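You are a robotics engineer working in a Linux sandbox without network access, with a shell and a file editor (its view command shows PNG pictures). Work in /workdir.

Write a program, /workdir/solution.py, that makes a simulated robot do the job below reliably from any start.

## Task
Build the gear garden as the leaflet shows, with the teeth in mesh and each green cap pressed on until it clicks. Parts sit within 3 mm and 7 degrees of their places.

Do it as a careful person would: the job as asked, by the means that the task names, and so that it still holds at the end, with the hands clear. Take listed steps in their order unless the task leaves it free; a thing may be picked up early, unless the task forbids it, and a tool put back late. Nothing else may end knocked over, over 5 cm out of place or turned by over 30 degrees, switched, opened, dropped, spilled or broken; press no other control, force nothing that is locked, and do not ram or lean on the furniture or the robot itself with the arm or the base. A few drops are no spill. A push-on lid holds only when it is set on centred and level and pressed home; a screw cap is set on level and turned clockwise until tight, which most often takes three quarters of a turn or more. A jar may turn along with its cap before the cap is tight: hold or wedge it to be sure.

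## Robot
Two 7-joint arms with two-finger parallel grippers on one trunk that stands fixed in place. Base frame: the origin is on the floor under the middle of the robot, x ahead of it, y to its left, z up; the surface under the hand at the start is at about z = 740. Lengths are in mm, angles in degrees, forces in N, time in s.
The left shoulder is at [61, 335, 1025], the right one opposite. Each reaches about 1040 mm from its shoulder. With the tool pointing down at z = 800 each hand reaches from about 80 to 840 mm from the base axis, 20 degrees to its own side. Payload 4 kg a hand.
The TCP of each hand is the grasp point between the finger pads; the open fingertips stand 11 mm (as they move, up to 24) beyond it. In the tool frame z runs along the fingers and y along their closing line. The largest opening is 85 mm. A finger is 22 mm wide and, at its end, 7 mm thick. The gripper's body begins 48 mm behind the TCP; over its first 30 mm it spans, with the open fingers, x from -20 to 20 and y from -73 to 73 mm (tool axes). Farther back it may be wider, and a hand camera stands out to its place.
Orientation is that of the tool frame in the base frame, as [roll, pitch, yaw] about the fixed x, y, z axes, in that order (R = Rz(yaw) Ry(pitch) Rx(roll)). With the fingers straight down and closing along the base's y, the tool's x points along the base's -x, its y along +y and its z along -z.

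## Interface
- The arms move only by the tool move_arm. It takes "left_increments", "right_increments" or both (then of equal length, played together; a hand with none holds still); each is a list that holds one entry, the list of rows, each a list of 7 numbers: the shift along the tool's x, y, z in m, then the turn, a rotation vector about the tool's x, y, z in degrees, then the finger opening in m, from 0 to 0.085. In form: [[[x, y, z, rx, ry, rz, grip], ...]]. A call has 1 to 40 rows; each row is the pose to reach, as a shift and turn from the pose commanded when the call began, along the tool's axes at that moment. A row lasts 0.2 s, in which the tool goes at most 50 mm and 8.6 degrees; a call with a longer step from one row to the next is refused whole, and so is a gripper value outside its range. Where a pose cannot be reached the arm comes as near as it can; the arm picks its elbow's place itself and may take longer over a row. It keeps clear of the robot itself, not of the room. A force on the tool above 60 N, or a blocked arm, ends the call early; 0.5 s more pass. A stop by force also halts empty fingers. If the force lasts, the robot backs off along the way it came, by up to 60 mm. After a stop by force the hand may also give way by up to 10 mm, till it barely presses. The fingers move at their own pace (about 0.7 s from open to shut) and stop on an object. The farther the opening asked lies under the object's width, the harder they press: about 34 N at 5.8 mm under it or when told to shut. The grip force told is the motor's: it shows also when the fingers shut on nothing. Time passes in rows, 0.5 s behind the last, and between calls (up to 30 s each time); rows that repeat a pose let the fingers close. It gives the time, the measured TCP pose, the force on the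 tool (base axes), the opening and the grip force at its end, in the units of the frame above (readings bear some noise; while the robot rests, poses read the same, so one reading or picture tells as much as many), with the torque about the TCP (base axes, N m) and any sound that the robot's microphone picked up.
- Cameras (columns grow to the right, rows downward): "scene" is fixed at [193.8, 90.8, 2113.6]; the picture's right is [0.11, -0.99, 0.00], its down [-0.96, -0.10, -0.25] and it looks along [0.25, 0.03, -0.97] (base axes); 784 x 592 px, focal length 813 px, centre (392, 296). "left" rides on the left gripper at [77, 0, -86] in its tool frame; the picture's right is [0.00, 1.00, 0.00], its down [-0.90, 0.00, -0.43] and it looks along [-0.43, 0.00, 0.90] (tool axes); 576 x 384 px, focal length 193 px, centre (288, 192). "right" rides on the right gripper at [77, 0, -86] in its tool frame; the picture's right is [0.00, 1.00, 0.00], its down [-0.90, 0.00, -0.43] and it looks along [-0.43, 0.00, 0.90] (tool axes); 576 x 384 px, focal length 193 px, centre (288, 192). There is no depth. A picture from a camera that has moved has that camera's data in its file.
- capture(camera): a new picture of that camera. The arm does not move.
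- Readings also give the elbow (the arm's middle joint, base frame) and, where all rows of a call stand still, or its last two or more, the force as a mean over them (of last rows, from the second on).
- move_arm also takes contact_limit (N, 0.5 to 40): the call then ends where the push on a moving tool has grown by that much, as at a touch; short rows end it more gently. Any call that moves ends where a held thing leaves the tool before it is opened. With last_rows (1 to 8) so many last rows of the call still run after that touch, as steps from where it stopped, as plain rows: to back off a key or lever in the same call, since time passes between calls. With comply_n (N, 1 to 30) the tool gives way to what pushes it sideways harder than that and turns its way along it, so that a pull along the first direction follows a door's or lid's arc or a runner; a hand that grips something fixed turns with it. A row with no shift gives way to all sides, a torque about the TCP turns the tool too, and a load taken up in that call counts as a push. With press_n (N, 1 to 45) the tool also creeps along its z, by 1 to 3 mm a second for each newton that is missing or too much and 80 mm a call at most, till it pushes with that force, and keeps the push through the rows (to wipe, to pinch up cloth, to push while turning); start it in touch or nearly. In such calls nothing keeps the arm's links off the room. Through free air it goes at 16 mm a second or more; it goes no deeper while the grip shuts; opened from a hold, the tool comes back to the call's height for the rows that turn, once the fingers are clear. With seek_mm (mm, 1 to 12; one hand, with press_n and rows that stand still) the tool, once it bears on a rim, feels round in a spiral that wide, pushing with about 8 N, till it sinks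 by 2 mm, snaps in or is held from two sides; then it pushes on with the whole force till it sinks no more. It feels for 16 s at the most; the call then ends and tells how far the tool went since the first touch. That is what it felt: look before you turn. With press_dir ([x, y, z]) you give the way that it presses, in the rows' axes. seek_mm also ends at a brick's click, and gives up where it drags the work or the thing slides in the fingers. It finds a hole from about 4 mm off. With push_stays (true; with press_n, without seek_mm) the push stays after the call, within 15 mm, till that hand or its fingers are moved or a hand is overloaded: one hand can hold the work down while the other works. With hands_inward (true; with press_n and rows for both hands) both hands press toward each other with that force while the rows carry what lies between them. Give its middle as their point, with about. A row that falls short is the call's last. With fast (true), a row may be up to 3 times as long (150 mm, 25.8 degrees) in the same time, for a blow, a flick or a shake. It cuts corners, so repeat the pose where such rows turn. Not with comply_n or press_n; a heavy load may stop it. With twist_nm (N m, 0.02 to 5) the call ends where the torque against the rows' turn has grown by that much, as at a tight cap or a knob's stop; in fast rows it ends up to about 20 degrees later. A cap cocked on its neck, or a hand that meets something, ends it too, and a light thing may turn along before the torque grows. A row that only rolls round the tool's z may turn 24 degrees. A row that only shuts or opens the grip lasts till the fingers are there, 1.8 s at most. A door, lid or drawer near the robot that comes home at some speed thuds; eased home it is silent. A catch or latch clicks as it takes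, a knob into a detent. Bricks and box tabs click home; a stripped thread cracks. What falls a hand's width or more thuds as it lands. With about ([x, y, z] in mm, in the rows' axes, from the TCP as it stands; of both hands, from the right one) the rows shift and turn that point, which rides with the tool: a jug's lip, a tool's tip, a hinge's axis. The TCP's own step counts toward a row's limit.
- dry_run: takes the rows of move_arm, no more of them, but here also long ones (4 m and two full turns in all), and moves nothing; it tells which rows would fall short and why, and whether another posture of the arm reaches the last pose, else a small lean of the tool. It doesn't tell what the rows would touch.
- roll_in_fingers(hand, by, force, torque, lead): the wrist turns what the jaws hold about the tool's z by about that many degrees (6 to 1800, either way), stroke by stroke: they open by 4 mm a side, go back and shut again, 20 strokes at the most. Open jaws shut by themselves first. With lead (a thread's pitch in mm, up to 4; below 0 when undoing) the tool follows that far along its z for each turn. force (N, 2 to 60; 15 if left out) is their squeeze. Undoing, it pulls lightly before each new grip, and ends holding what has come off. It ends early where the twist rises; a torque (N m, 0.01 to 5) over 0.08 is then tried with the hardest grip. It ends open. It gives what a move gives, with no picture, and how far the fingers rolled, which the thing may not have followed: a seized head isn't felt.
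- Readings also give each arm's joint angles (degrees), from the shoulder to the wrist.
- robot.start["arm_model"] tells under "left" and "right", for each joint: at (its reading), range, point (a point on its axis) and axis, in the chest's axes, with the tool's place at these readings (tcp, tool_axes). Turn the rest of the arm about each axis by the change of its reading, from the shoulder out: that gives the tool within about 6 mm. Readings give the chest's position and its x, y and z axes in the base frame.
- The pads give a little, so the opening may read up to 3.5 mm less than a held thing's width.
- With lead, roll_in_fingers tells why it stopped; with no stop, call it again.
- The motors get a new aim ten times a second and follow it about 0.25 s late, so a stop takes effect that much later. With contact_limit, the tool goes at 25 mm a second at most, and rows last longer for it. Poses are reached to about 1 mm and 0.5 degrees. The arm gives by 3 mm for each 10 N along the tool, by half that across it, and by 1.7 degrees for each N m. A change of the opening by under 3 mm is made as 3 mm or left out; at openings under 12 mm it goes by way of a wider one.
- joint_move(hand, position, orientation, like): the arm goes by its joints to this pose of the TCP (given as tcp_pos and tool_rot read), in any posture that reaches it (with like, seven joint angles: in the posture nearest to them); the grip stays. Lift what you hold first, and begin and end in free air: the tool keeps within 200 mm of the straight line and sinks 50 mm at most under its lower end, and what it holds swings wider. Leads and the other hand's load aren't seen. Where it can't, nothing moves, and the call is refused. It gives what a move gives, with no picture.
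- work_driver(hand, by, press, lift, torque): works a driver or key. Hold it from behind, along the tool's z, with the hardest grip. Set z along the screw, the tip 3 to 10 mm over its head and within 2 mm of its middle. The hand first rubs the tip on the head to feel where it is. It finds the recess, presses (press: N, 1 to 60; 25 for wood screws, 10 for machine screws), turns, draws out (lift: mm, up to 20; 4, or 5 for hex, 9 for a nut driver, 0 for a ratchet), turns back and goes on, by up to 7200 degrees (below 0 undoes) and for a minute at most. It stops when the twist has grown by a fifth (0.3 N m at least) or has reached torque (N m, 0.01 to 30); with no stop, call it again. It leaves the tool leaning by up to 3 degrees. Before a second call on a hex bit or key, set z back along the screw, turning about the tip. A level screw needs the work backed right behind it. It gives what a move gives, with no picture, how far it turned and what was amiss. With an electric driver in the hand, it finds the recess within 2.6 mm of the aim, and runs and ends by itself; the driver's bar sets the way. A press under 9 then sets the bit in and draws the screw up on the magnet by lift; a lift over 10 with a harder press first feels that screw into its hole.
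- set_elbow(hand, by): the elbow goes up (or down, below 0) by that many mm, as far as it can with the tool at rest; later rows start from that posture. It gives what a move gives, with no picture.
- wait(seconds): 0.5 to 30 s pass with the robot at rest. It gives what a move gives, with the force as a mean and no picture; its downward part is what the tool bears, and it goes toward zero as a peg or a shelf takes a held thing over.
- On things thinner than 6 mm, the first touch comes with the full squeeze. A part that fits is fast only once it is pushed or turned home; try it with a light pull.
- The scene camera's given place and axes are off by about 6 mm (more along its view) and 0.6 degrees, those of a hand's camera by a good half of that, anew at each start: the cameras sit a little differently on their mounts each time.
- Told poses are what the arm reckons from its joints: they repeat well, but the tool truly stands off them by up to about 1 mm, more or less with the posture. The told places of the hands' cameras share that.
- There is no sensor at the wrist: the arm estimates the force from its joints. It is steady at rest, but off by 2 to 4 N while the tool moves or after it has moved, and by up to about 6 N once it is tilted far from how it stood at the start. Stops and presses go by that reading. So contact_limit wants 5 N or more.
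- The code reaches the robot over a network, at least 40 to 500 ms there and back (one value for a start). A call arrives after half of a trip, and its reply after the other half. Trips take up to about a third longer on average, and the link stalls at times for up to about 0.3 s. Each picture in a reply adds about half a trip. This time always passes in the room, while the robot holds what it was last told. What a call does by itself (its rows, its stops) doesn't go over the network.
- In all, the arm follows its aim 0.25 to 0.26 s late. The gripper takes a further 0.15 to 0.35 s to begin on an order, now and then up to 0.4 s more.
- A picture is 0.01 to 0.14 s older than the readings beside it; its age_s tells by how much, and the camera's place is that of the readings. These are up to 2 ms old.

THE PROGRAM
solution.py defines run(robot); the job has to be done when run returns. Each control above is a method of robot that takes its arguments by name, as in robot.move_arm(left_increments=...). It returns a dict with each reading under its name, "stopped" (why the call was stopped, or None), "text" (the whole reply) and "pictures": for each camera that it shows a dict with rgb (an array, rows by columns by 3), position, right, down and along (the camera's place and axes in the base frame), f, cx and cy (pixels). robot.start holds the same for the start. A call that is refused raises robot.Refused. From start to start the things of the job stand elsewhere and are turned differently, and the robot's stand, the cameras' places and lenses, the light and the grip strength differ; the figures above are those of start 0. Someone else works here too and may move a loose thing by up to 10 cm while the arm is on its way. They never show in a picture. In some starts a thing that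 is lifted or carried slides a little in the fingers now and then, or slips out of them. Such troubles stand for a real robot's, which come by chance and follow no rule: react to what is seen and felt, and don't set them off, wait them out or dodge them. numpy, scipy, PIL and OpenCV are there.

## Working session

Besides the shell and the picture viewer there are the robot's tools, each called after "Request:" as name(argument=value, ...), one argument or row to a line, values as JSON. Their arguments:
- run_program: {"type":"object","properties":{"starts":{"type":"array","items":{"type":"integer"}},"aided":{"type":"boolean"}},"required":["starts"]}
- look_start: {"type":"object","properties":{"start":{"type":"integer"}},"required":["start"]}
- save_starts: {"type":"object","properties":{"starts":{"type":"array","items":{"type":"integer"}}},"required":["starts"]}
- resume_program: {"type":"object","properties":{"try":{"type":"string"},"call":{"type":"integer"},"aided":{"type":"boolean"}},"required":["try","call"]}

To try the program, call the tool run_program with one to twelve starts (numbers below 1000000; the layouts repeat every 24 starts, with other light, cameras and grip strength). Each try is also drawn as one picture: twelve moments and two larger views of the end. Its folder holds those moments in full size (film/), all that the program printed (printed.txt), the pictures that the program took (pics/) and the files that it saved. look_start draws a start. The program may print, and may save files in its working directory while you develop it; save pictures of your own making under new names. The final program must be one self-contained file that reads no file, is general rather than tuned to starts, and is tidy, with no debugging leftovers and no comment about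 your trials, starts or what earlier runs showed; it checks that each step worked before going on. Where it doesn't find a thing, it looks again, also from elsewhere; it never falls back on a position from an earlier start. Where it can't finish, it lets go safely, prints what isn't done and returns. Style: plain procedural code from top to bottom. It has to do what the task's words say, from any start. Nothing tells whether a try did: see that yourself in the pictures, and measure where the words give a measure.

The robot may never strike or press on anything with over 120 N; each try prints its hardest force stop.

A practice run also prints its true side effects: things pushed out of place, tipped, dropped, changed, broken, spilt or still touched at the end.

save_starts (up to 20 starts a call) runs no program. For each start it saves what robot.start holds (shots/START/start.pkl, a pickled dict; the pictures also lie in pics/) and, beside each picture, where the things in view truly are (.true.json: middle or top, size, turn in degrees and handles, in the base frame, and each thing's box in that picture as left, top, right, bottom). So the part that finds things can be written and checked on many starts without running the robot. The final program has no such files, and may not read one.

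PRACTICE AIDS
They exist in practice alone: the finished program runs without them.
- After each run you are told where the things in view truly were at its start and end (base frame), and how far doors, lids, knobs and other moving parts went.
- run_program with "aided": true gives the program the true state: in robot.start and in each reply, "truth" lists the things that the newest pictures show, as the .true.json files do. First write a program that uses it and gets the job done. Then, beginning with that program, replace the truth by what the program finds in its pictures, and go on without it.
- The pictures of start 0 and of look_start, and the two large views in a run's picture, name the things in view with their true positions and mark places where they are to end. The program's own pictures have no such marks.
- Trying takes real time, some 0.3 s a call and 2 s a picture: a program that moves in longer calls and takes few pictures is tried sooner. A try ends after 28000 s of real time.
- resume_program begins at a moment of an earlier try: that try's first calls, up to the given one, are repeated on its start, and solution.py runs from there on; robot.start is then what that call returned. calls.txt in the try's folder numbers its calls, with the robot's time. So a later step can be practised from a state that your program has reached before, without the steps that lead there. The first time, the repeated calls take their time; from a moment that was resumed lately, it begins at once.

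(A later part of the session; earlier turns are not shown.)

View /workdir/dev/m.png

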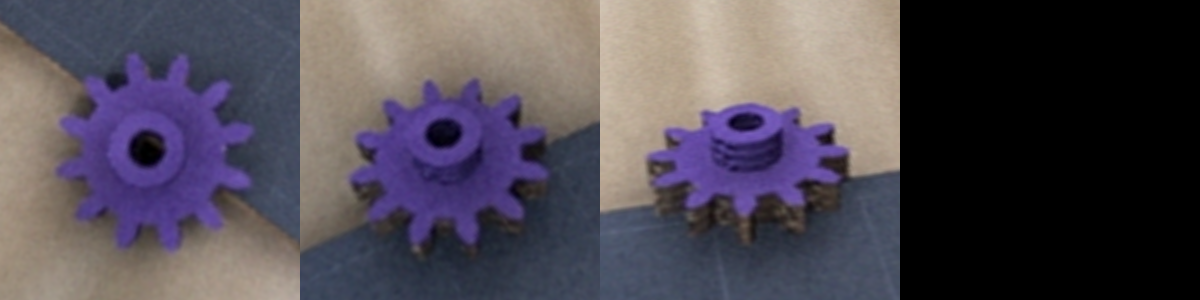

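```bash
cd /workdir && wc -l src/*.py && cat src/a_head.py src/b_motion.py
```

```text
  150 src/a_head.py
  177 src/b_motion.py
   78 src/c_camera.py
  107 src/d_board.py
  154 src/e_shapes.py
   72 src/f_fit.py
  259 src/g_find.py
  311 src/h_plan.py
  343 src/i_look.py
  366 src/j_work.py
 2017 total
"""Builds the gear garden: six axles, six gears in mesh, the daisy and six caps.

Lengths are in mm and angles in degrees. A pose is a pair (position, rotation matrix).
A part's own frame has its origin in the middle of its foot and z along its axis.
"""
from collections import Counter
from functools import cache
from itertools import product

import cv2
import numpy as np
from scipy import ndimage
from scipy.optimize import least_squares
from scipy.spatial.transform import Rotation

HANDS = ("left", "right")
UP = np.array([0.0, 0.0, 1.0])

# The robot.
UPPER_ARM, FOREARM, WRIST_TO_TCP = 420.7, 314.5, 309.0
CAMERA_AT = np.array([77.0, 0.0, -86.0])
CAMERA_AXES = np.array([[0.0, -0.9027, -0.4303], [1.0, 0.0, 0.0], [0.0, -0.4303, 0.9027]])
TOOL_DOWN = np.diag([-1.0, 1.0, -1.0])
# Three edges of an open finger's pad that the hand camera sees against the background (tool axes).
PAD_EDGES = np.array([[[9.3, 43.8, 10], [9.3, 47.5, 10]], [[8, 42.36, 10], [-6, 42.36, 10]],
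                      [[-10.5, 42.63, 5], [-10.5, 42.63, -20]]])
# A finger as three blocks: half width, thickness, and from how far behind its tip to how far.
FINGER_BLOCKS = ((11, 8, 0, 10), (12, 13, 10, 24), (14, 18, 24, 37))
# Corners of the boxes round the gripper's body, its base, the camera and the wrist (tool axes).
HAND_BOXES = (((-20, -73, -78), (20, 73, -48)), ((-38, -38, -130), (38, 38, -78)), ((-50, -30, -130), (70, 30, -90)),
              ((68, -16, -124), (104, 16, -79)), ((-48, -45, -165), (70, 45, -130)), ((-48, -48, -300), (48, 48, -165)))

# The kit. Holes are given from the board's middle; x runs from the grass to the sky.
BOARD_SIZE, GRASS_LENGTH = (160.0, 280.0), 272.0
BOARD_HEIGHT, MAT_HEIGHT, RACK_HEIGHT = 22.0, 9.0, 21.0
HOLES = np.array([[-10.0, 103.05], [28.95, 70.1], [13.1, 26.9], [42.65, -8.3], [21.15, -54.45], [-5.1, -103.75]])
HOLE_RADIUS = 4.0
LEAFLET_HEIGHT = 260.0
GEAR_ON_HOLE = ("red", "yellow", "blue", "orange", "purple", "pink")
TEETH = dict(red=12, yellow=8, blue=10, orange=8, purple=12, pink=10, daisy=8)
MODULE, GEAR_BODY, HUB_RADIUS, BORE_RADIUS = 5.0, 12.0, 12.0, 6.0
TOOTH_FLANK = np.array([[-6.0, 2.9], [-3.0, 3.45], [0.0, 3.2], [2.0, 2.4], [4.0, 1.3]])
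KNOB_AT, KNOB_RADIUS, KNOB_TOP = 20.0, 4.5, 42.0
PETAL_AT, PETAL_RADIUS = 15.2, 7.45
PEG_LENGTH, COLLAR_RADIUS, COLLAR_TOP, SHAFT_TOP = 13.0, 10.0, 17.0, 42.0
HEIGHT = dict(axle=50.0, cap=17.0, daisy=8.0, red=24.0, yellow=24.0, blue=16.0, orange=24.0, purple=24.0, pink=24.0)
# Radius and height along the outside of the turned parts, from the middle of the foot to the middle of the top.
PROFILE = dict(
    axle=np.array([[0, 0], [3.2, 0], [3.9, 0.8], [3.9, PEG_LENGTH], [COLLAR_RADIUS, PEG_LENGTH],
                   [COLLAR_RADIUS, COLLAR_TOP], [5.9, COLLAR_TOP], [5.9, 40.5], [4.5, SHAFT_TOP], [3, SHAFT_TOP],
                   [3, 49], [2, 50], [0, 50]]),
    cap=np.array([[0, 0], [10, 0], [10, 13], [9.3, 15], [7.5, 16.2], [0, 17]]))
PAINT = dict(axle=(180, 145, 110), cap=(80, 150, 102), daisy=(232, 236, 240), red=(190, 72, 70), yellow=(218, 183, 65),
             blue=(67, 117, 197), orange=(243, 149, 76), purple=(113, 81, 166), pink=(233, 157, 192), mat=(85, 90, 102))
BUILDING_ORDER = ("axle",) * 6 + ("blue", "yellow", "red", "orange", "purple", "pink", "daisy") + ("cap",) * 6
SEAT_LEVEL = dict(axle=-PEG_LENGTH, daisy=20.0, cap=30.5, **dict.fromkeys(GEAR_ON_HOLE, 4.0))
# How a part is held: its width there, the opening to ask for, and the stretch of its axis that the pads may cover.
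HOLD = dict(dict.fromkeys(GEAR_ON_HOLE, (21.0, 15.0, 2.5, 12.0)), blue=(56.0, 53.5, 2.5, 12.0),
            daisy=(40.8, 37.5, 0.0, 8.0), axle=(11.8, 0.0, 19.5, 41.0), cap=(20.0, 0.0, 0.5, 13.5))
# Gears with a tall hub crack if squeezed across, so they are pinched by two teeth, this far from the axis.
PINCH_AT = dict(red=26.3, yellow=14.3, orange=14.3, purple=26.3, pink=20.5)
MOST_LEAN = dict(dict.fromkeys(TEETH, 45.0), axle=72.0, cap=56.0)
LYING_TILT = dict(axle=100.0, cap=90.0)
SELF_RIGHTING_TILT = 16.0
# The share of a part's outline that the pictures have to show for it to count as seen.
ENOUGH = dict(dict.fromkeys(GEAR_ON_HOLE, 0.35), daisy=0.45, cap=0.45, axle=0.35)
# How far over its seat a part stops at the least when it misses.
LEAST_MISS = dict(dict.fromkeys(GEAR_ON_HOLE, 10.0), axle=PEG_LENGTH, daisy=8.0, cap=6.5)
# What to try after a miss: shifts along and across the finger pads or, on a neighbour's teeth, turns in teeth.
SHIFTS = ((1.5, 0), (-1.5, 0), (0.75, 1.3), (-0.75, -1.3), (0.75, -1.3), (-0.75, 1.3), (3, 0), (-3, 0),
          (4.5, 0), (-4.5, 0), (2.25, 1.3), (-2.25, -1.3), (2.25, -1.3), (-2.25, 1.3), (0, 2.6), (0, -2.6))
TOOTH_TURNS = (0.22, -0.22, 0.44, -0.44)
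TOUCH = 5.5
MOST_TRIES = 12
PRESSING_FORCES = (10.0, 16.0, 22.0, 28.0, 34.0, 40.0, 45.0)
NAMES = dict({name: name + " gear" for name in GEAR_ON_HOLE}, axle="axle", cap="cap", daisy="daisy")

# Camera side, lean and camera height for the pictures that set a hand camera right.
CALIBRATION_POSES = ((0, 10, 190), (65, 0, 165), (125, 0, 165), (60, 25, 175), (0, -15, 150), (-60, 25, 175),
                     (-65, 0, 165), (-125, 0, 165))
TABLE_HEIGHT, TRAVEL_HEIGHT, WORK_AREA_HALF_WIDTH = 740.0, 88.0, 480.0
MAP_CORNER, MAP_SIZE = np.array([100.0, -700.0]), (1000, 1600)

state = {}


class Trouble(Exception):
    """A step went wrong; the hands have to be freed and the scene looked at again."""


# ---------------------------------------------------------------- geometry

def unit(v):
    v = np.asarray(v, float)
    return v / np.maximum(np.linalg.norm(v, axis=-1, keepdims=True), 1e-9)


def turn(vector):
    return Rotation.from_rotvec(np.asarray(vector, float), degrees=True).as_matrix()


def turn_vector(matrix):
    return Rotation.from_matrix(matrix).as_rotvec(degrees=True)


def wrap(angle, period=360.0):
    return (angle + period / 2) % period - period / 2


def heading(v):
    return float(np.degrees(np.arctan2(v[1], v[0])))


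def level(angle):
    return np.array([np.cos(np.radians(angle)), np.sin(np.radians(angle)), 0.0])


def angle_between(a, b):
    return float(np.degrees(np.arccos(np.clip(np.dot(unit(a), unit(b)), -1, 1))))


def swing(a, b):
    """The shortest rotation vector that takes direction a to direction b."""
    axis = np.cross(a, b)
    if np.linalg.norm(axis) < 1e-9:
        axis = np.cross(a, [0.36, 0.48, 0.8])
    return unit(axis) * angle_between(a, b)


def compose(a, b):
    return a[0] + a[1] @ b[0], a[1] @ b[1]


def invert(a):
    return -a[1].T @ a[0], a[1].T


def raised(pose, by):
    return pose[0] + by * UP, pose[1]


def tool_axes(side, lean=0.0):
    """Tool axes with the camera towards that heading; a positive lean lifts the camera."""
    return turn(UP * (side - 180)) @ turn([0, lean, 0]) @ TOOL_DOWN


def camera_side(axes):
    return heading(np.cross(UP, axes[:, 1]))


# ---------------------------------------------------------------- arms

def tip_depth(gap):
    """How far the fingertips stand beyond the TCP at that opening."""
    return float(np.interp(gap, [0, 12, 24, 40, 55, 70, 85], [24.2, 24.5, 24.2, 22.8, 20.0, 16.2, 11.1]))


def measured(hand):
    reply = state["reply"]
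    return (np.array(reply[hand + "_tcp_pos"], float),
            Rotation.from_euler("xyz", reply[hand + "_tool_rot"], degrees=True).as_matrix())


def gap_of(hand):
    return float(state["reply"][hand + "_finger_gap"])


def squeeze_of(hand):
    return float(state["reply"][hand + "_gripper_force"])


def begin(robot):
    state.clear()
    state.update(robot=robot, reply=robot.start, parts=[], lost_at=[], blocks=[], busy="left", heard="",
                 at_work=None, failures=[])
    for hand in HANDS:
        chest = np.array(robot.start["chest position"], float)
        state[hand] = dict(aim=measured(hand), trust=1, grip=85.0, mount=np.zeros(6), shunned=[], load=None,
                           shoulder=chest + robot.start["arm_model"][hand]["point"][1],
                           side=1.0 if hand == "left" else -1.0)


def posture(hand, poses):
    """Reach, wrist bend and wrist twist that the arm needs for one pose or many, with its elbow up."""
    x, y, z = np.moveaxis(poses[1], -1, 0)
    line = poses[0] - WRIST_TO_TCP * z - state[hand]["shoulder"]
    reach = np.linalg.norm(line, axis=-1)
    along = unit(line)
    span = np.clip(reach, 200.0, UPPER_ARM + FOREARM - 1)[..., None]
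    ahead = (UPPER_ARM ** 2 - FOREARM ** 2 + span ** 2) / (2 * span)
    elbow = ahead * along + np.sqrt(UPPER_ARM ** 2 - ahead ** 2) * unit(UP - along[..., 2:] * along)
    forearm = unit(span * along - elbow)
    across, aside, ahead = (np.sum(forearm * axis, -1) for axis in (x, y, z))
    return reach, np.degrees(np.arccos(np.clip(ahead, -1, 1))), np.degrees(np.arctan2(-aside, across))


def strain(hand, poses):
    """Zero for an easy pose, above one for a pose that the arm should not be asked for."""
    reach, bend, twist = posture(hand, poses)
    other = rest_pose(HANDS[hand == "left"])[0]
    apart = np.minimum(*(np.linalg.norm((poses[0] - back * poses[1][..., 2] - other)[..., :2], axis=-1)
                         for back in (0, WRIST_TO_TCP)))
    return np.max([0 * reach, (reach - 690) / 32, (400 - reach) / 90, (bend - 95) / 17, (45 - bend) / 33,
                   (abs(twist) - 110) / 40, (300 - apart) / 80], 0)


def path_between(hand, start, twist, goal, step, turn_step):
    """Poses along a straight line; the tool turns the way round that the wrist allows."""
    tilts, yaws = [], []
    for pose in (start, goal):
        tilts.append(swing(-UP, pose[1][:, 2]))
        yaws.append(heading((turn(-tilts[-1]) @ pose[1])[:, 0]))
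    shoulder = state[hand]["shoulder"]
    sweep = wrap(heading(goal[0] - shoulder) - heading(start[0] - shoulder))
    yaw = wrap(yaws[1] - yaws[0])
    if abs(yaw) > 25:
        expected = twist - posture(hand, goal)[2] + sweep
        yaw = expected + wrap(yaw - expected)
    tilt = tilts[1] - tilts[0]
    count = int(np.ceil(max(1e-3, np.linalg.norm(goal[0] - start[0]) / step,
                            np.hypot(np.linalg.norm(tilt), yaw) / turn_step)))
    poses = [(start[0] + t * (goal[0] - start[0]),
              turn(tilts[0] + t * tilt) @ turn(UP * (yaws[0] + t * yaw - 180)) @ TOOL_DOWN)
             for t in np.arange(1, count + 1) / count]
    return poses, twist + sweep - yaw


def path_through(hand, goals, step, turn_step):
    start = state[hand]["aim"]
    twist = state[hand]["side"] * state["reply"][hand + "_joint angles"][6]
    poses = []
    for goal in goals:
        leg, twist = path_between(hand, start, twist, goal, step, turn_step)
        poses += leg
        start = goal
    return poses


def rows_for(hand, poses):
    """The poses as rows of move_arm; a turn goes on past half a circle instead of jumping back."""
    origin, axes = state[hand]["aim"]
    rows, before = [], np.zeros(3)
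    for position, turned in poses:
        vector = turn_vector(axes.T @ turned)
        before = min(vector, vector - 360 * unit(vector), key=lambda option: np.linalg.norm(option - before))
        rows.append([float(v) for v in (*(axes.T @ (position - origin) / 1000), *before, state[hand]["grip"] / 1000)])
    return [rows]


def send(hand, poses, free, **options):
    """One call of move_arm, keeping track of the pose that the arm is aiming at."""
    arm = state[hand]
    reply = state["robot"].move_arm(**{hand + "_increments": rows_for(hand, poses)}, **options)
    state["reply"] = reply
    state["heard"] += " ".join(line for line in reply["text"].splitlines() if line.startswith("heard"))
    aim, now = poses[-1], measured(hand)
    if reply["stopped"] or "press_n" in options or "comply_n" in options:
        arm["aim"], arm["trust"] = now, 0
    elif free and (arm["trust"] == 0 or np.linalg.norm(now[0] - aim[0]) < 2.5):
        arm["trust"] = min(arm["trust"] + 1, 3)
        share = 1 / arm["trust"]
        arm["aim"] = aim[0] + share * (now[0] - aim[0]), turn(share * turn_vector(now[1] @ aim[1].T)) @ aim[1]
    else:
        arm["aim"] = aim
    return reply


def move(hand, *goals, grip=None, step=45.0, turn_step=8.0):
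    """Moves through free air and checks that the hand has arrived."""
    if grip is not None:
        state[hand]["grip"] = float(np.clip(grip, 0, 85))
    poses = path_through(hand, goals, step, turn_step) + [goals[-1]]
    for first in range(0, len(poses), 40):
        reply = send(hand, poses[first:first + 40], first + 40 >= len(poses))
        if reply["stopped"]:
            raise Trouble("the %s hand was stopped: %s" % (hand, reply["stopped"]))
    for _ in range(2):
        if np.linalg.norm(measured(hand)[0] - goals[-1][0]) < 2:
            return
        state[hand].update(aim=measured(hand), trust=0)
        send(hand, path_through(hand, goals[-1:], step, turn_step) + [goals[-1]], True)
    if np.linalg.norm(measured(hand)[0] - goals[-1][0]) > 3:
        raise Trouble("the %s hand fell short of its goal" % hand)


def can_follow(hand, poses):
    """Asks the robot whether the arm could go through these poses."""
    poses = poses[::-int(np.ceil(len(poses) / 40))][::-1]
    try:
        reply = state["robot"].dry_run(**{hand + "_increments": rows_for(hand, poses)})
    except state["robot"].Refused:
        return False
    return hand + " hand would fall short" not in reply


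def lower(hand, pose, step=2.5, by_way_of=()):
    """Goes to a pose unless the hand touches something first. Gives how far above the pose it ended."""
    poses = path_through(hand, [*by_way_of, pose], step, 4.0) + [pose]
    for first in range(0, len(poses), 40):
        if send(hand, poses[first:first + 40], False, contact_limit=TOUCH)["stopped"]:
            break
    return measured(hand)[0][2] - pose[0][2]


def set_grip(hand, gap):
    state[hand]["grip"] = float(np.clip(gap, 0, 85))
    return send(hand, [state[hand]["aim"]] * 3, False)


def rest_pose(hand):
    return state[hand]["shoulder"] + [400, 155 * state[hand]["side"] + 30, -25], tool_axes(0)


def reset_posture(hand):
    """Takes an empty hand to its resting pose by the joints, so that the elbow ends up on top."""
    position, axes = rest_pose(hand)
    angles = Rotation.from_matrix(axes).as_euler("xyz", degrees=True)
    try:
        state["reply"] = state["robot"].joint_move(
            hand=hand, position=[float(v) for v in position], orientation=[float(v) for v in angles],
            like=[0.0, 10.0, 0.0, 110.0, 0.0, 60.0, 0.0])
    except state["robot"].Refused:
        return False
    state[hand].update(aim=measured(hand), trust=0)
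    return not state["reply"]["stopped"]
```

```bash
cd /workdir && cat src/h_plan.py
```

```text
# ---------------------------------------------------------------- choosing how to move a part

def box_points(low, high, pitch):
    ticks = [np.linspace(a, b, int(np.ceil((b - a) / pitch)) + 1) for a, b in zip(low, high)]
    points = np.stack(np.meshgrid(*ticks), -1).reshape(-1, 3)
    return points[np.any((points == low) | (points == high), 1)]


@cache
def hand_points(closed, opened):
    """Points on the fingers as they sweep between two openings and, wider apart, on the rest of the hand."""
    tip, half = tip_depth(closed), opened / 2
    finger = np.concatenate([box_points((-width, closed / 2, tip - back), (width, half + thickness, tip - front), 2.5)
                             for width, thickness, front, back in FINGER_BLOCKS])
    links = [((-20, -min(half + thickness, 73), tip - back), (20, min(half + thickness, 73), tip - front))
             for thickness, front, back in ((28, 37, 46), (38, 46, 72))]
    body = np.concatenate([box_points(low, high, 8.0) for low, high in (*links, *HAND_BOXES)])
    return np.concatenate([finger, finger * [1, -1, 1]]), body


def widened(heights, by):
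    shape = cv2.MORPH_ELLIPSE if by < 10 else cv2.MORPH_RECT
    return cv2.dilate(heights, cv2.getStructuringElement(shape, (2 * by + 1, 2 * by + 1)))


def distance_from(taken):
    return cv2.distanceTransform((~taken).astype(np.uint8), cv2.DIST_L2, 5)


def room_without(parts):
    """For the fingers and for the rest of the hand: levels to stay above, each with the cost of going under it."""
    heights = height_map(without=parts)
    return ([(widened(heights, by) + over, cost) for by, over, cost in ((1, 0.8, np.inf), (3, 0.8, 2), (5, 2.5, 0.6))],
            [(widened(heights, by) + over, cost) for by, over, cost in ((8, 3, np.inf), (10, 8, 1), (14, 14, 0.6))])


def is_clear(pose):
    """Whether a hand in this pose keeps well off the tall things."""
    points = pose[0] + hand_points(0.0, 85.0)[1] @ pose[1].T
    return "tall" not in state or bool(np.all(points[:, 2] > state["tall"][map_cells(points)]))


def crowding(pose, closed, opened, room):
    total = 0.0
    for points, levels in zip(hand_points(closed, opened), room):
        points = pose[0] + points @ pose[1].T
        points = points[points[:, 2] < state["table"] + LEAFLET_HEIGHT]
        cells = map_cells(points)
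        for heights, cost in levels[::-1]:
            if np.all(points[:, 2] > heights[cells]):
                break
            total += cost
        if total == np.inf:
            break
    return total


def side_grasp(kind, pitch, aside, margin):
    """The tool pose at that angle to a part's axis that has the most of the axis between the pads, and how much that is.

    The fingers' corners stay the margin away from the end that the part stands on."""
    width, _, low, high = HOLD[kind]
    axes, corner = tool_axes(0, pitch), 11 * abs(np.sin(np.radians(pitch))) + margin
    if abs(pitch) < 85 or kind == "axle":
        levels = np.arange(low + corner * (0.8 if kind == "daisy" else 1), high + 12, 0.5)
    else:
        levels = np.arange(HEIGHT[kind] - corner * (abs(pitch) > 95), -5, -0.5)
    tips = levels[:, None] * UP + [aside, 0, 0]
    on_pad = (np.arange(low + 0.25, high, 0.5)[:, None] * UP - tips[:, None]) @ axes
    grip = np.clip(np.minimum(11 - abs(on_pad[..., 0]), -on_pad[..., 2]) / 3, 0, 1).sum(1) / 2
    return (tips[grip > grip.max() - 0.01].mean(0) - tip_depth(width) * axes[:, 2], axes), grip.max()


def makeshift_grasps(kind):
    """Ways to take a lying part out of a tight spot: a cap by its ends, an axle by its collar, its tip or its peg."""
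    ways, anywhere = [], (0, 3, -3, 6, -6)
    for side in (1, -1):
        if kind == "cap":
            ways.append((90, turn([90 * side, 0, 0]) @ TOOL_DOWN, HEIGHT[kind] / 2, HEIGHT[kind], anywhere))
        if kind == "axle":
            ways += [(pitch, tool_axes(0, side * pitch), height, width, asides) for pitches, height, width, asides in (
                (range(75, 146, 10), COLLAR_TOP - 2, 2 * COLLAR_RADIUS, anywhere),
                (range(75, 106, 10), 46.5, 6.0, [8.5 * side]), (range(85, 126, 10), 6.0, 7.8, [-8.5 * side])) for pitch in pitches]
    for pitch, axes, height, width, asides in ways:
        for depth, aside in product((7, 4.5, 2.5), asides):
            pose = UP * height + axes @ [aside, 0, depth - tip_depth(width)], axes
            yield 4 + abs(aside) / 6 + 10 / depth, pitch, pose, width


def tooth_grasp(kind, pitch, side, margin):
    """The tool pose that pinches the two teeth beside a gear's x axis; a positive pitch leans the hand over the gear."""
    width, _, low, high = HOLD[kind]
    lean = turn([0, -pitch, 0])
    tip = 11 * lean[:, 0] + UP * (low + margin + 22 * max(-lean[2, 0], 0))
    tip[0] += PINCH_AT[kind] + (high - low - margin) * max(np.tan(np.radians(pitch)), 0)
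    return tip + tip_depth(width) * lean[:, 2], lean @ tool_axes(side)


@cache
def grasps(kind):
    """Ways to hold a part, the cheapest first: cost, angle to its axis, tool pose in its frame, width between the pads."""
    if kind in PINCH_AT:
        return sorted(((1 + max(pitch / 10, -pitch / 4) + margin + 3 * (side == 0), abs(pitch),
                        tooth_grasp(kind, pitch, side, margin), HOLD[kind][0])
                       for pitch, side, margin in product(range(-10, 26, 5), (0, 180), (0, 2))), key=lambda grasp: grasp[0])
    limit, found = dict(axle=100, cap=180, blue=20).get(kind, 30), []
    for pitch, aside in product(range(-limit, limit + 1, 5), np.arange(-7.5, 7.6, 1.5) if kind in PROFILE else [0.0]):
        if kind == "axle":
            margins = (0, 6, 12) if abs(pitch) > 85 else (0,)
        else:
            margins = (0, 2, 4) if kind in TEETH else (2.5, 0.5) if 30 < abs(pitch) < 85 else (3, 1)
        for rank, margin in enumerate(margins):
            pose, grip = side_grasp(kind, pitch, aside, margin)
            if grip > (5.5 if kind == "axle" else 3.2):
                cost = abs(pitch) / (40 if kind in PROFILE else 15) + 12 / grip + abs(aside) / 12 + 1.2 * rank
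                found.append((cost, abs(pitch), pose, HOLD[kind][0]))
    return sorted(found + list(makeshift_grasps(kind)), key=lambda grasp: grasp[0])


def spins(angles):
    return Rotation.from_euler("z", np.reshape(angles, (-1, 1)), degrees=True).as_matrix()


@cache
def grasp_spins(kind):
    """The turns about its axis from which a part may be taken: with two teeth to a side, away from the knob, or any."""
    if kind in PROFILE:
        return spins(np.arange(0, 360, 10))
    gaps = (np.arange(TEETH[kind]) + 0.5) * 360 / TEETH[kind]
    return spins(gaps[abs(gaps - 180) < 110] if kind == "red" else gaps + 90 * (kind not in PINCH_AT))


def squared_up(kind, pose):
    """A turned part's pose with its y axis level; the spin about its own axis means nothing."""
    if kind not in PROFILE:
        return pose
    return pose[0], turn(UP * heading(pose[1][:, 2])) @ turn([0, tilt_of(pose), 0])


def pose_costs(hand, poses, lift):
    """How awkward it is for the arm to come down to each of these poses from that much higher."""
    effort = np.maximum(strain(hand, poses), strain(hand, raised(poses, lift)))
    lean = np.degrees(np.arccos(np.clip(-poses[1][:, 2, 2], -1, 1)))
    roll = np.degrees(np.arcsin(np.clip(abs(poses[1][:, 2, 1]), 0, 1)))
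    change = np.sqrt(np.maximum(3 - np.sum(poses[1] * state[hand]["aim"][1], (1, 2)), 0))
    costs = 2.5 * effort ** 2 + lean / 50 + roll / 5 + abs(posture(hand, poses)[2]) / 400 + change / 6
    for position, axes in state[hand]["shunned"]:
        costs += 4 * ((np.linalg.norm(poses[0] - position, axis=1) < 30) & (np.sum(poses[1] * axes, (1, 2)) > 2.8))
    return np.where((effort < 1) & (lean < 72) & (roll < 17), costs, np.inf)


def best_pose(hand, kind, targets, turns, grasp, width, room, limit=np.inf):
    """The cheapest tool pose that holds a part at one of the targets, turned about its axis in one of the ways.

    Gives its cost, the pose, the opening that clears the part and the target's number; or None."""
    axes = np.concatenate([target[1] @ turns for target in targets])
    poses = compose((np.repeat([target[0] for target in targets], len(turns), 0), axes), grasp)
    bottom = min(min(target[0][2], centre_of(kind, target)[2] - 10) for target in targets)
    costs = pose_costs(hand, poses, state["table"] + TRAVEL_HEIGHT - bottom)
    best = None
    for i in np.argsort(costs):
        pose = poses[0][i], poses[1][i]
        for play, most_roll, extra in ((5.0, 0.3, 0.0), (3.2, 0.15, 1.0), (1.8, 0.05, 3.0)):
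            if costs[i] + extra < limit and abs(pose[1][2, 1]) < most_roll:
                cost = costs[i] + extra + crowding(pose, width, width + 2 * play, room)
                if cost < limit and is_clear(pose):
                    best, limit = dict(cost=cost, pose=pose, opening=width + 2 * play, target=i // len(turns)), cost
    return best


def best_place(hand, kind, goal, grasp, width, room, limit=np.inf):
    """A goal has poses, which are given in the board's frame, and the turns that a part may have in them."""
    targets = [compose(state[hand]["board"], pose) for pose in goal["poses"]]
    return best_pose(hand, kind, targets, goal["turns"], grasp, width, room, limit)


def failures_at(place, hands=HANDS):
    """How often work has gone wrong with a part at this place."""
    return sum(hand in hands and np.linalg.norm(place - where) < 15 for hand, where in state["failures"])


def best_plan(kind, pose, goal, room, picks, limit=np.inf):
    """The best hand and grasp for taking a part from its pose to the goal, or None. `picks` remembers the grasps tried."""
    pose, best = squared_up(kind, pose), None
    tilt, tilt_after = tilt_of(pose), tilt_of(goal["poses"][0])
    for hand in HANDS:
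        extra = 0.4 * (hand != state["busy"]) + min(1.5 * failures_at(centre_of(kind, pose), [hand]), 4)
        for number, (cost, pitch, grasp, width) in enumerate(grasps(kind)):
            cost += extra
            if cost >= limit:
                break
            if abs(pitch - tilt) > MOST_LEAN[kind] or abs(pitch - tilt_after) > MOST_LEAN[kind]:
                continue
            if (hand, number) not in picks:
                picks[hand, number] = best_pose(hand, kind, [pose], grasp_spins(kind), grasp, width, room)
            pick = picks[hand, number]
            if pick and cost + pick["cost"] < limit:
                held = compose(invert(pose), pick["pose"])
                place = best_place(hand, kind, goal, held, width, room, limit - cost - pick["cost"])
                if place:
                    limit = cost + pick["cost"] + place["cost"]
                    best = dict(cost=limit, hand=hand, goal=goal, width=width, grasp=held, pick=pick, place=place)
    return best


def seated(kind):
    return [part for part in state["parts"] if part["kind"] == kind and part["hole"] is not None]


def loose(kind):
    return [part for part in state["parts"] if part["kind"] == kind and part["hole"] is None]


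def meshing_yaw(kind):
    """The turn on the board at which a gear's teeth fall between those of its neighbour; None for the first gear."""
    hole = GEAR_ON_HOLE.index(kind)
    for other in (part for name in GEAR_ON_HOLE for part in seated(name) if abs(part["hole"] - hole) == 1):
        line = heading(HOLES[hole] - HOLES[other["hole"]])
        phase = wrap(heading(state["board"][1].T @ other["pose"][1][:, 0]) - line, 360 / TEETH[other["kind"]])
        return line + 180 + (180 - phase * TEETH[other["kind"]]) / TEETH[kind]
    return None


def seat_pose(kind, hole, yaw=0.0):
    return np.array([*HOLES[hole], SEAT_LEVEL[kind]]), turn(UP * yaw)


def seat_goal(kind):
    """The places on the board that are still open to this kind of part."""
    holes = range(len(HOLES)) if kind in PROFILE else [GEAR_ON_HOLE.index("blue" if kind == "daisy" else kind)]
    holes = [hole for hole in holes if all(part["hole"] != hole for part in seated(kind))]
    yaw = meshing_yaw(kind) if kind in GEAR_ON_HOLE else None
    return dict(holes=holes, poses=[seat_pose(kind, hole, yaw or 0.0) for hole in holes],
                turns=spins(np.arange(0, 360, 10 if yaw is None else 360 / TEETH[kind])))


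def free_spots(part):
    """Level places on the mat or the table with the most room round them."""
    heights = height_map(without=[part])
    table, middle = state["table"], state["board"][0]
    ground = height_map(with_parts=False)
    free = distance_from((heights > ground + 1) | (ground > table + MAT_HEIGHT + 1))
    radius = np.linalg.norm(surface(part["kind"])[:, :2], axis=1).max() + 22
    even = widened(ground, int(radius)) + widened(-ground, int(radius)) < 1
    points = grid_points(middle[:2] - [215, 400], middle[:2] + [150, 400], 0, 5.0).reshape(-1, 3)
    points[:, 2] = ground[map_cells(points)]
    points = points[even[map_cells(points)] & (free[map_cells(points)] > radius)]
    merit = np.minimum(free[map_cells(points)], 95) - np.linalg.norm(points - part["pose"][0], axis=1) / 15
    spots = []
    for point in points[np.argsort(-merit)]:
        if len(spots) < 5 and all(np.linalg.norm(point - spot) > 70 for spot in spots):
            spots.append(point)
    return spots


def spot_goal(kind, spots, tilt, yaws=(0,)):
    """Ways to set a part down on the free spots, on its foot or on its side."""
    poses = []
    for spot in spots:
        for yaw in yaws:
            axes = turn(UP * yaw) @ turn([0, tilt, 0])
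            rest = -np.min((surface(kind) - UP * HEIGHT[kind] / 2) @ axes[2])
            poses.append(compose(invert(state["board"]), pose_about(kind, spot + UP * rest, axes)))
    return dict(holes=None, poses=poses, turns=spins(np.arange(0, 360, 180 if tilt == SELF_RIGHTING_TILT else 10)))


def plan_by_stages(part, room, picks):
    """A plan that sets the part down on a free spot, so that it can be taken better from there."""
    kind, spots = part["kind"], free_spots(part)
    if not spots:
        return None
    toppled_cap = kind == "cap" and tilt_of(part["pose"]) > 30
    standing = spot_goal(kind, spots, SELF_RIGHTING_TILT, range(0, 360, 20)) if toppled_cap else spot_goal(kind, spots, 0)
    plan = best_plan(kind, part["pose"], standing, room, picks)
    if kind not in PROFILE or plan and (tilt_of(part["pose"]) < 30 or toppled_cap and plan["cost"] < 13):
        return plan
    onward, plans = seat_goal(kind) if kind == "axle" else standing, []
    for spot in spots:
        for yaw in range(0, 360, 30):
            lying = spot_goal(kind, [spot], LYING_TILT[kind], [yaw])
            first = best_plan(kind, part["pose"], lying, room, picks)
            then = first and best_plan(kind, compose(state["board"], lying["poses"][0]), onward, room, {}, 12)
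            if then:
                plans.append((first["cost"] + then["cost"], first))
        if plans:
            return min(plans, key=lambda entry: entry[0])[1]
    return plan


def loose_neighbours(part, within):
    """The other loose parts near a part, the nearest first."""
    others = [other for other in state["parts"] if other is not part and other["hole"] is None]
    others = [other for other in others if np.linalg.norm(middle_of(other) - middle_of(part)) < within]
    return sorted(others, key=lambda other: np.linalg.norm(middle_of(other) - middle_of(part)))


def in_the_way_of(part):
    """The other loose parts that leave less than a finger's room round a part."""
    return [other for other in loose_neighbours(part, 100)
            if np.linalg.norm(points_on(part, 37)[:, None, :2] - points_on(other, 37)[:, :2], axis=-1).min() < 27]


def plan_for(part, clearing):
    """How to bring a part to its seat or, failing a good way to do that, a stage nearer to it; or just out of the way."""
    kind, room, picks, direct = part["kind"], room_without([part]), {}, None
    if not clearing and (kind != "cap" or tilt_of(part["pose"]) < 30):
        direct = best_plan(kind, part["pose"], seat_goal(kind), room, picks)
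    plan = direct if direct and direct["cost"] < 13 else plan_by_stages(part, room, picks) or direct
    return plan and dict(plan, part=part, clearing=clearing)
```

```bash
cd /workdir && cat src/j_work.py
```

```text
# ---------------------------------------------------------------- handling the parts

def shun(hand, pose):
    state[hand]["shunned"].append(pose)


def next_plan(kind):
    """A plan for one of the loose parts of this kind, or for one in their way; toppled ones go first, while there is room."""
    parts = sorted(loose(kind), key=lambda part: (failures_at(middle_of(part)) // 2, tilt_of(part["pose"]) < 30,
                                                  middle_of(part)[1]))
    options = [(part, False) for part in parts] + [(other, True) for part in parts for other in in_the_way_of(part)]
    return next(filter(None, (plan_for(*option) for option in options)), None)


def fingertip_pose(place, room):
    """A hand and a pose that put its shut fingertips on a place, from straight above if possible; or two times None."""
    for lean, hand in product((0, 20, -20), HANDS):
        axes = tool_axes(0, lean)
        found = best_pose(hand, "cap", [(place, np.eye(3))], grasp_spins("cap"), (-tip_depth(0) * axes[:, 2], axes), 0.0, room)
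        if found:
            return hand, found["pose"]
    return None, None


def draw_aside(part):
    """Draws a lying part towards free room with the shut fingertips on top of it; tells whether a hand could do that."""
    if not is_known(part) or part["kind"] not in PROFILE or tilt_of(part["pose"]) < 30:
        return False
    points = points_on(part, 7)
    free = np.minimum(distance_from(height_map(without=[part]) > points[:, 2].min() + 4), 25)
    way = max(circle(1, 0, 0.4), key=lambda way: sum(free[map_cells(points + by * way)].mean() for by in (8, 16, 24)))
    hand, pose = fingertip_pose(points[points[:, 2].argmax()] - 4 * way, room_without([part]))
    if not hand:
        return False
    travel(hand, pose, grip=0.0)
    lower(hand, raised(pose, -6), 1.5)
    position, axes = raised(state[hand]["aim"], -1.2)
    send(hand, path_through(hand, [(position, axes), (position + 36 * way, axes)], 4.0, 4.0), False, contact_limit=15.0)
    rise(hand)
    look_again(part)
    return True


def can_carry_out(plan):
    """Tries the whole plan in thought, and shuns the pose that the arm could not reach."""
    hand, poses, start = plan["hand"], [], state[plan["hand"]]["aim"]
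    for stage in (plan["pick"], plan["place"]):
        above = raised(aloft(hand, stage["pose"]), 15)
        ways = (poses + way + [stage["pose"]] * 2 for way in ways_between(hand, start, above))
        poses, start = next((way for way in ways if can_follow(hand, way)), None), above
        if poses is None:
            shun(hand, stage["pose"])
            return False
    return True


def checked_plan(kind):
    """Plans, looks at the part closely with the hand that is to take it, and plans again till both agree.

    Gives None if the look shows that a part of this kind is on its seat already."""
    count, plan = len(seated(kind)), next_plan(kind)
    for looks in range(6):
        if not plan:
            break
        part, hand, axes = plan["part"], plan["hand"], plan["pick"]["pose"][1]
        state["at_work"] = hand, middle_of(part)
        review(part, look(hand, middle_of(part), axes))
        searched = any(map(missing, BUILDING_ORDER)) and bool(state["lost_at"])
        if searched:
            take_stock()
        if len(seated(kind)) > count:
            return None
        for _ in range(4):
            plan = is_known(part) and plan_for(part, plan["clearing"]) or next_plan(kind)
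            if searched or not plan or plan["part"] is not part or plan["hand"] != hand:
                break
            if not looks and np.linalg.norm(turn_vector(plan["pick"]["pose"][1] @ axes.T)) > 50:
                break
            if can_carry_out(plan):
                return plan
    for part in loose(kind):
        look_again(part)
    take_stock()
    for hand in HANDS:
        state[hand]["shunned"] = []
    if not next_plan(kind):
        any(map(draw_aside, sorted(loose(kind), key=lambda part: -points_on(part)[:, 2].max())))
    raise Trouble("no way was found to fetch the %s" % NAMES[kind])


def is_holding(hand):
    return squeeze_of(hand) > 2 and abs(gap_of(hand) - state[hand]["load"]["width"]) < 3.5


def pick_up(plan):
    part, hand, pose = plan["part"], plan["hand"], plan["pick"]["pose"]
    kind = part["kind"]
    near = pose[0] + 22 * (part["pose"][1][:, 2] if kind in TEETH else UP), pose[1]
    travel(hand, near, grip=plan["pick"]["opening"])
    if lower(hand, near, 5.0) < 3:
        heights = height_map(without=[part])
        seen, support = fit_pose(kind, part["pose"], [take_view(hand)], heights, (2.5, 1.5), (3, 3, 0.2, 1, 1, 3))
        if support < 0.6 * ENOUGH[kind] or np.linalg.norm(seen[0] - part["pose"][0]) > 2.5:
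            raise Trouble("the %s is not where it was" % NAMES[kind])
    if lower(hand, pose) > 1.8:
        shun(hand, pose)
        raise Trouble("the %s hand touched something on its way to the %s" % (hand, NAMES[kind]))
    set_grip(hand, HOLD[kind][1])
    grasp = compose(invert(squared_up(kind, part["pose"])), measured(hand))
    off_middle = (middle_of(part) - measured(hand)[0]) @ pose[1][:, 1]
    state[hand]["load"] = dict(part=part, grasp=(grasp[0] + off_middle * grasp[1][:, 1], grasp[1]), width=plan["width"],
                               taken=dict(plan["pick"], pose=measured(hand)))
    if not is_holding(hand):
        state[hand]["load"] = None
        set_grip(hand, plan["pick"]["opening"])
        shun(hand, pose)
        raise Trouble("the %s hand did not get hold of the %s" % (hand, NAMES[kind]))
    if kind == "daisy":
        square = np.array([[1, 1], [1, -1], [-1, -1], [-1, 1]])
        state["blocks"] += [(middle_of(part)[:2] + half * square, part["pose"][0][2] + top) for half, top in ((12, -1), (4, 15))]
    rise(hand)


def check_load(hand, view, least=0.0):
    """Sees how the part lies in the fingers; tells whether its foot has shifted by more than the least that counts."""
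    load, axes = state[hand]["load"], view["tool"][1]
    kind = load["part"]["kind"]
    if not is_holding(hand):
        raise Trouble("the %s hand has lost its load" % hand)
    expected = compose(view["tool"], invert(load["grasp"]))
    middle = centre_of(kind, expected)
    aside = np.cross(axes[:, 1], unit(middle - view["at"]))
    pinch = view["tool"][0] + (tip_depth(load["width"]) - 5) * axes[:, 2]
    leeway, fits = (1.5, 1.5 if kind in PINCH_AT else 0.3, 1.5, 0.5, 3, 4), []
    for across, pivot in product(range(-10, 11, 2), (0, -8, 8, -16, 16)):
        slid = compose((pinch + across * aside, turn(pivot * axes[:, 1])), (expected[0] - pinch, expected[1]))
        pose, support = fit_pose(kind, slid, [view], None, (2.0, 1.5, 1.25), leeway, axes)
        fits.append((pose, support - 0.03 * bool(across) - bool(pivot) * (0.25 if kind == "cap" else 0.15)))
    pose, support = max(fits, key=lambda fit: fit[1])
    shifted = support > 0.8 * ENOUGH[kind] and np.linalg.norm(pose[0] - expected[0]) > least
    if shifted:
        load["grasp"] = compose(invert(pose), view["tool"])
    return shifted


def seat_offset(hand, kind, hole, view):
    """How far the seat lies off its reckoned place, as the arm sees it in its present posture."""
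    board = state[hand]["board"]
    if kind == "axle":
        place = hole_places(board)[hole]
        pixel = find_hole(view, place, -board[1][:, 0], 4)
        return None if pixel is None else on_plane(view, pixel, place[2]) - place
    below = "axle" if kind in GEAR_ON_HOLE else GEAR_ON_HOLE[hole]
    part = next(part for part in seated(below) if part["hole"] == hole)
    pose = compose(board, seat_pose(below, hole))[0], turn(UP * heading(part["pose"][1][:, 0]))
    heights = height_map(without=[part, state[hand]["load"]["part"]])
    seen, support = fit_pose(below, pose, [view], heights, leeway=(2, 2, 0.01, 0.01, 0.01, 4))
    return seen[0] - pose[0] if support > ENOUGH[below] else None


def let_go(hand, opening):
    load = state[hand]["load"]
    load["part"]["pose"] = compose(measured(hand), invert(load["grasp"]))
    state[hand]["load"] = None
    set_grip(hand, opening)
    rise(hand)


def place_for_load(hand, goal, room):
    load = state[hand]["load"]
    place = best_place(hand, load["part"]["kind"], goal, load["grasp"], load["width"], room)
    if not place:
        raise Trouble("there is no way to set the %s down" % NAMES[load["part"]["kind"]])
    return place


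def line_up(hand, goal, room):
    """Looks at the load and at its seat, takes it over the seat and gives the place to which the hand has to come down."""
    kind, place = state[hand]["load"]["part"]["kind"], place_for_load(hand, goal, room)
    hole = goal["holes"] and goal["holes"][place["target"]]
    goal = dict(goal, poses=[goal["poses"][place["target"]]])
    target = compose(state[hand]["board"], goal["poses"][0])[0]
    options = viewpoints(hand, target + UP * LEAST_MISS[kind], place["pose"][1]) if goal["holes"] else []
    view = view_from(hand, min(options, default=[place["pose"]],
                               key=lambda option: angle_between(option[1], UP) + np.linalg.norm(option[0][0] - target) / 8)[0])
    check_load(hand, view)
    offset = seat_offset(hand, kind, hole, view) if options else None
    for _ in range(4):
        place = place_for_load(hand, goal, room)
        pose = place["pose"] if offset is None else (place["pose"][0] + offset, place["pose"][1])
        if not check_load(hand, view_from(hand, pose), 1.0):
            break
    return dict(place, hole=hole, pose=pose)


def work_in(hand, pose):
    """Lowers the load onto its seat, with light touches here and there if it misses; tells whether it went on."""
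    load = state[hand]["load"]
    kind, foot = load["part"]["kind"], compose(pose, invert(load["grasp"]))[0]
    side, shifts, turns = camera_side(pose[1]), list(SHIFTS), list(TOOTH_TURNS)
    short, shift, spin = lower(hand, pose), np.zeros(3), np.eye(3)
    while short > max(3.3, LEAST_MISS[kind] - 5) and is_holding(hand):
        on_teeth = kind in GEAR_ON_HOLE and short < 17
        if not (turns if on_teeth else shifts):
            return False
        if on_teeth:
            spin = turn(UP * turns.pop(0) * 360 / TEETH[kind])
        else:
            shift = turn(UP * side) @ [*shifts.pop(0), 0]
        goal, clear = (foot + shift + spin @ (pose[0] - foot), spin @ pose[1]), max(short, LEAST_MISS[kind]) + 3
        short = lower(hand, goal, 2.0, [raised(state[hand]["aim"], clear - short), raised(goal, clear)])
    return is_holding(hand)


def put_down(hand, goal):
    """Sets the load at the goal and lets go; gives the hole that it went to, if any."""
    kind = state[hand]["load"]["part"]["kind"]
    room = room_without([state[hand]["load"]["part"]])
    for _ in range(2):
        place = line_up(hand, goal, room)
        if work_in(hand, raised(place["pose"], 0.3)) if goal["holes"] else lower(hand, raised(place["pose"], -0.7)) < 8:
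            if state["reply"]["stopped"]:
                send(hand, [raised(state[hand]["aim"], 1.0)] * 2, False)
            let_go(hand, place["opening"])
            return place["hole"]
    raise Trouble("the %s would not go on its place" % NAMES[kind])


def bring(kind):
    """Moves one part of this kind to its seat, or a stage nearer to it, and looks at the outcome."""
    plan = checked_plan(kind)
    if not plan:
        return
    part, hand, count = plan["part"], plan["hand"], len(seated(kind))
    if failures_at(middle_of(part)) % 4 == 3 and draw_aside(part):
        raise Trouble("the %s lay awkwardly and has been drawn aside" % NAMES[part["kind"]])
    pick_up(plan)
    state["heard"] = ""
    if put_down(hand, plan["goal"]) is None:
        if tilt_of(part["pose"]) < 30:
            part["pose"] = part["pose"][0], turn(swing(part["pose"][1][:, 2], UP)) @ part["pose"][1]
        return
    part["clicked"] = state["heard"].rfind("snap") > state["heard"].rfind("pop")
    views = look(hand, middle_of(part), state[hand]["aim"][1])
    review(part, views)
    if len(seated(kind)) == count:
        raise Trouble("the %s is not on its seat" % NAMES[kind])
    for gear in (gear for name in GEAR_ON_HOLE for gear in seated(name) if kind in GEAR_ON_HOLE and name != kind):
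        still_seated(gear, views)


def recover():
    """Frees the busy hand: a load goes back to where it was taken from, a lost one is looked for."""
    hand = state["busy"]
    load = state[hand]["load"]
    if load and is_holding(hand):
        travel(hand, load["taken"]["pose"])
        lower(hand, load["taken"]["pose"])
        shun(hand, load["taken"]["pose"])
        let_go(hand, load["taken"]["opening"])
    elif load:
        load["part"]["pose"] = compose(measured(hand), invert(load["grasp"]))
        forget(load["part"])
        state[hand]["load"] = None
    park(hand)
    if state["lost_at"]:
        take_stock()
    if load:
        inspect_board()


def press_cap(cap):
    """Presses a cap down with the shut fingertips, harder and harder till it clicks."""
    top, room = UP * (HEIGHT["cap"] + tip_depth(0)), room_without([cap] + seated("axle"))
    goal = dict(poses=[seat_pose("cap", cap["hole"])], turns=spins(np.arange(0, 360, 10)))
    options = [(hand, best_place(hand, "cap", goal, (top, TOOL_DOWN), 0.0, room)) for hand in HANDS]
    hand, place = next((option for option in options if option[1]), (None, None))
    if not place:
        raise Trouble("a cap cannot be reached from above")
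    travel(hand, place["pose"], grip=0.0)
    lower(hand, raised(place["pose"], -2), 1.5)
    state["heard"] = ""
    for force in PRESSING_FORCES:
        send(hand, [state[hand]["aim"]] * 5, False, press_n=force)
        if "snap" in state["heard"]:
            cap["clicked"] = True
            break
    rise(hand)
    if not cap["clicked"]:
        raise Trouble("a cap has not clicked")


# ---------------------------------------------------------------- the job

def attempt(work, *arguments):
    """Does a step; if it goes wrong, gets the hands free and the scene known again."""
    state["at_work"] = None
    try:
        return work(*arguments)
    except (Trouble, state["robot"].Refused) as trouble:
        print("Setback:", trouble)
        state["failures"] += filter(None, [state["at_work"]])
    for _ in range(3):
        try:
            return recover()
        except (Trouble, state["robot"].Refused) as trouble:
            print("Setback:", trouble)
    raise Trouble("the hands could not be freed")


def next_kind():
    """The first kind of part, in the leaflet's order, that is not all in place."""
    return next((kind for kind in BUILDING_ORDER if len(seated(kind)) < BUILDING_ORDER.count(kind)), None)


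def build():
    """Places the parts and presses the caps home, then looks it all over and makes good what is amiss."""
    tries = Counter()
    for _ in range(3):
        while kind := next_kind():
            tries[kind, len(seated(kind))] += 1
            if tries[kind, len(seated(kind))] > MOST_TRIES:
                break
            if tries[kind, len(seated(kind))] == MOST_TRIES // 2:
                attempt(search_for_another, kind)
            attempt(bring, kind)
        for cap in 2 * sorted(seated("cap"), key=lambda cap: -cap["hole"]):
            if not cap["clicked"]:
                attempt(press_cap, cap)
        if next_kind():
            return
        attempt(inspect_board)
        attempt(take_stock)
        if not next_kind() and all(cap["clicked"] for cap in seated("cap")):
            return


def report():
    undone = ["%s (%d not in place)" % (NAMES[kind], BUILDING_ORDER.count(kind) - len(seated(kind)))
              for kind in dict.fromkeys(BUILDING_ORDER) if len(seated(kind)) < BUILDING_ORDER.count(kind)]
    undone += ["cap on hole %d (no click heard)" % (cap["hole"] + 1) for cap in seated("cap") if not cap["clicked"]]
    print("Not done: " + ", ".join(undone) if undone else "The gear garden is built.")


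def clear_hands():
    """Sets down whatever is still held, right where the hand is, and takes the hand away."""
    hand = state["busy"]
    if state[hand]["load"] and is_holding(hand):
        lower(hand, raised(state[hand]["aim"], state["table"] - load_points(hand, state[hand]["aim"])[:, 2].min()))
        let_go(hand, state[hand]["load"]["width"] + 10)
    state[hand]["load"] = None
    park(hand)


def run(robot):
    begin(robot)
    try:
        get_bearings()
        build()
    except (Trouble, robot.Refused, ValueError, cv2.error) as trouble:
        print("Giving up:", trouble)
    try:
        clear_hands()
    except (Trouble, robot.Refused) as trouble:
        print("The hand could not be parked:", trouble)
    report()
```

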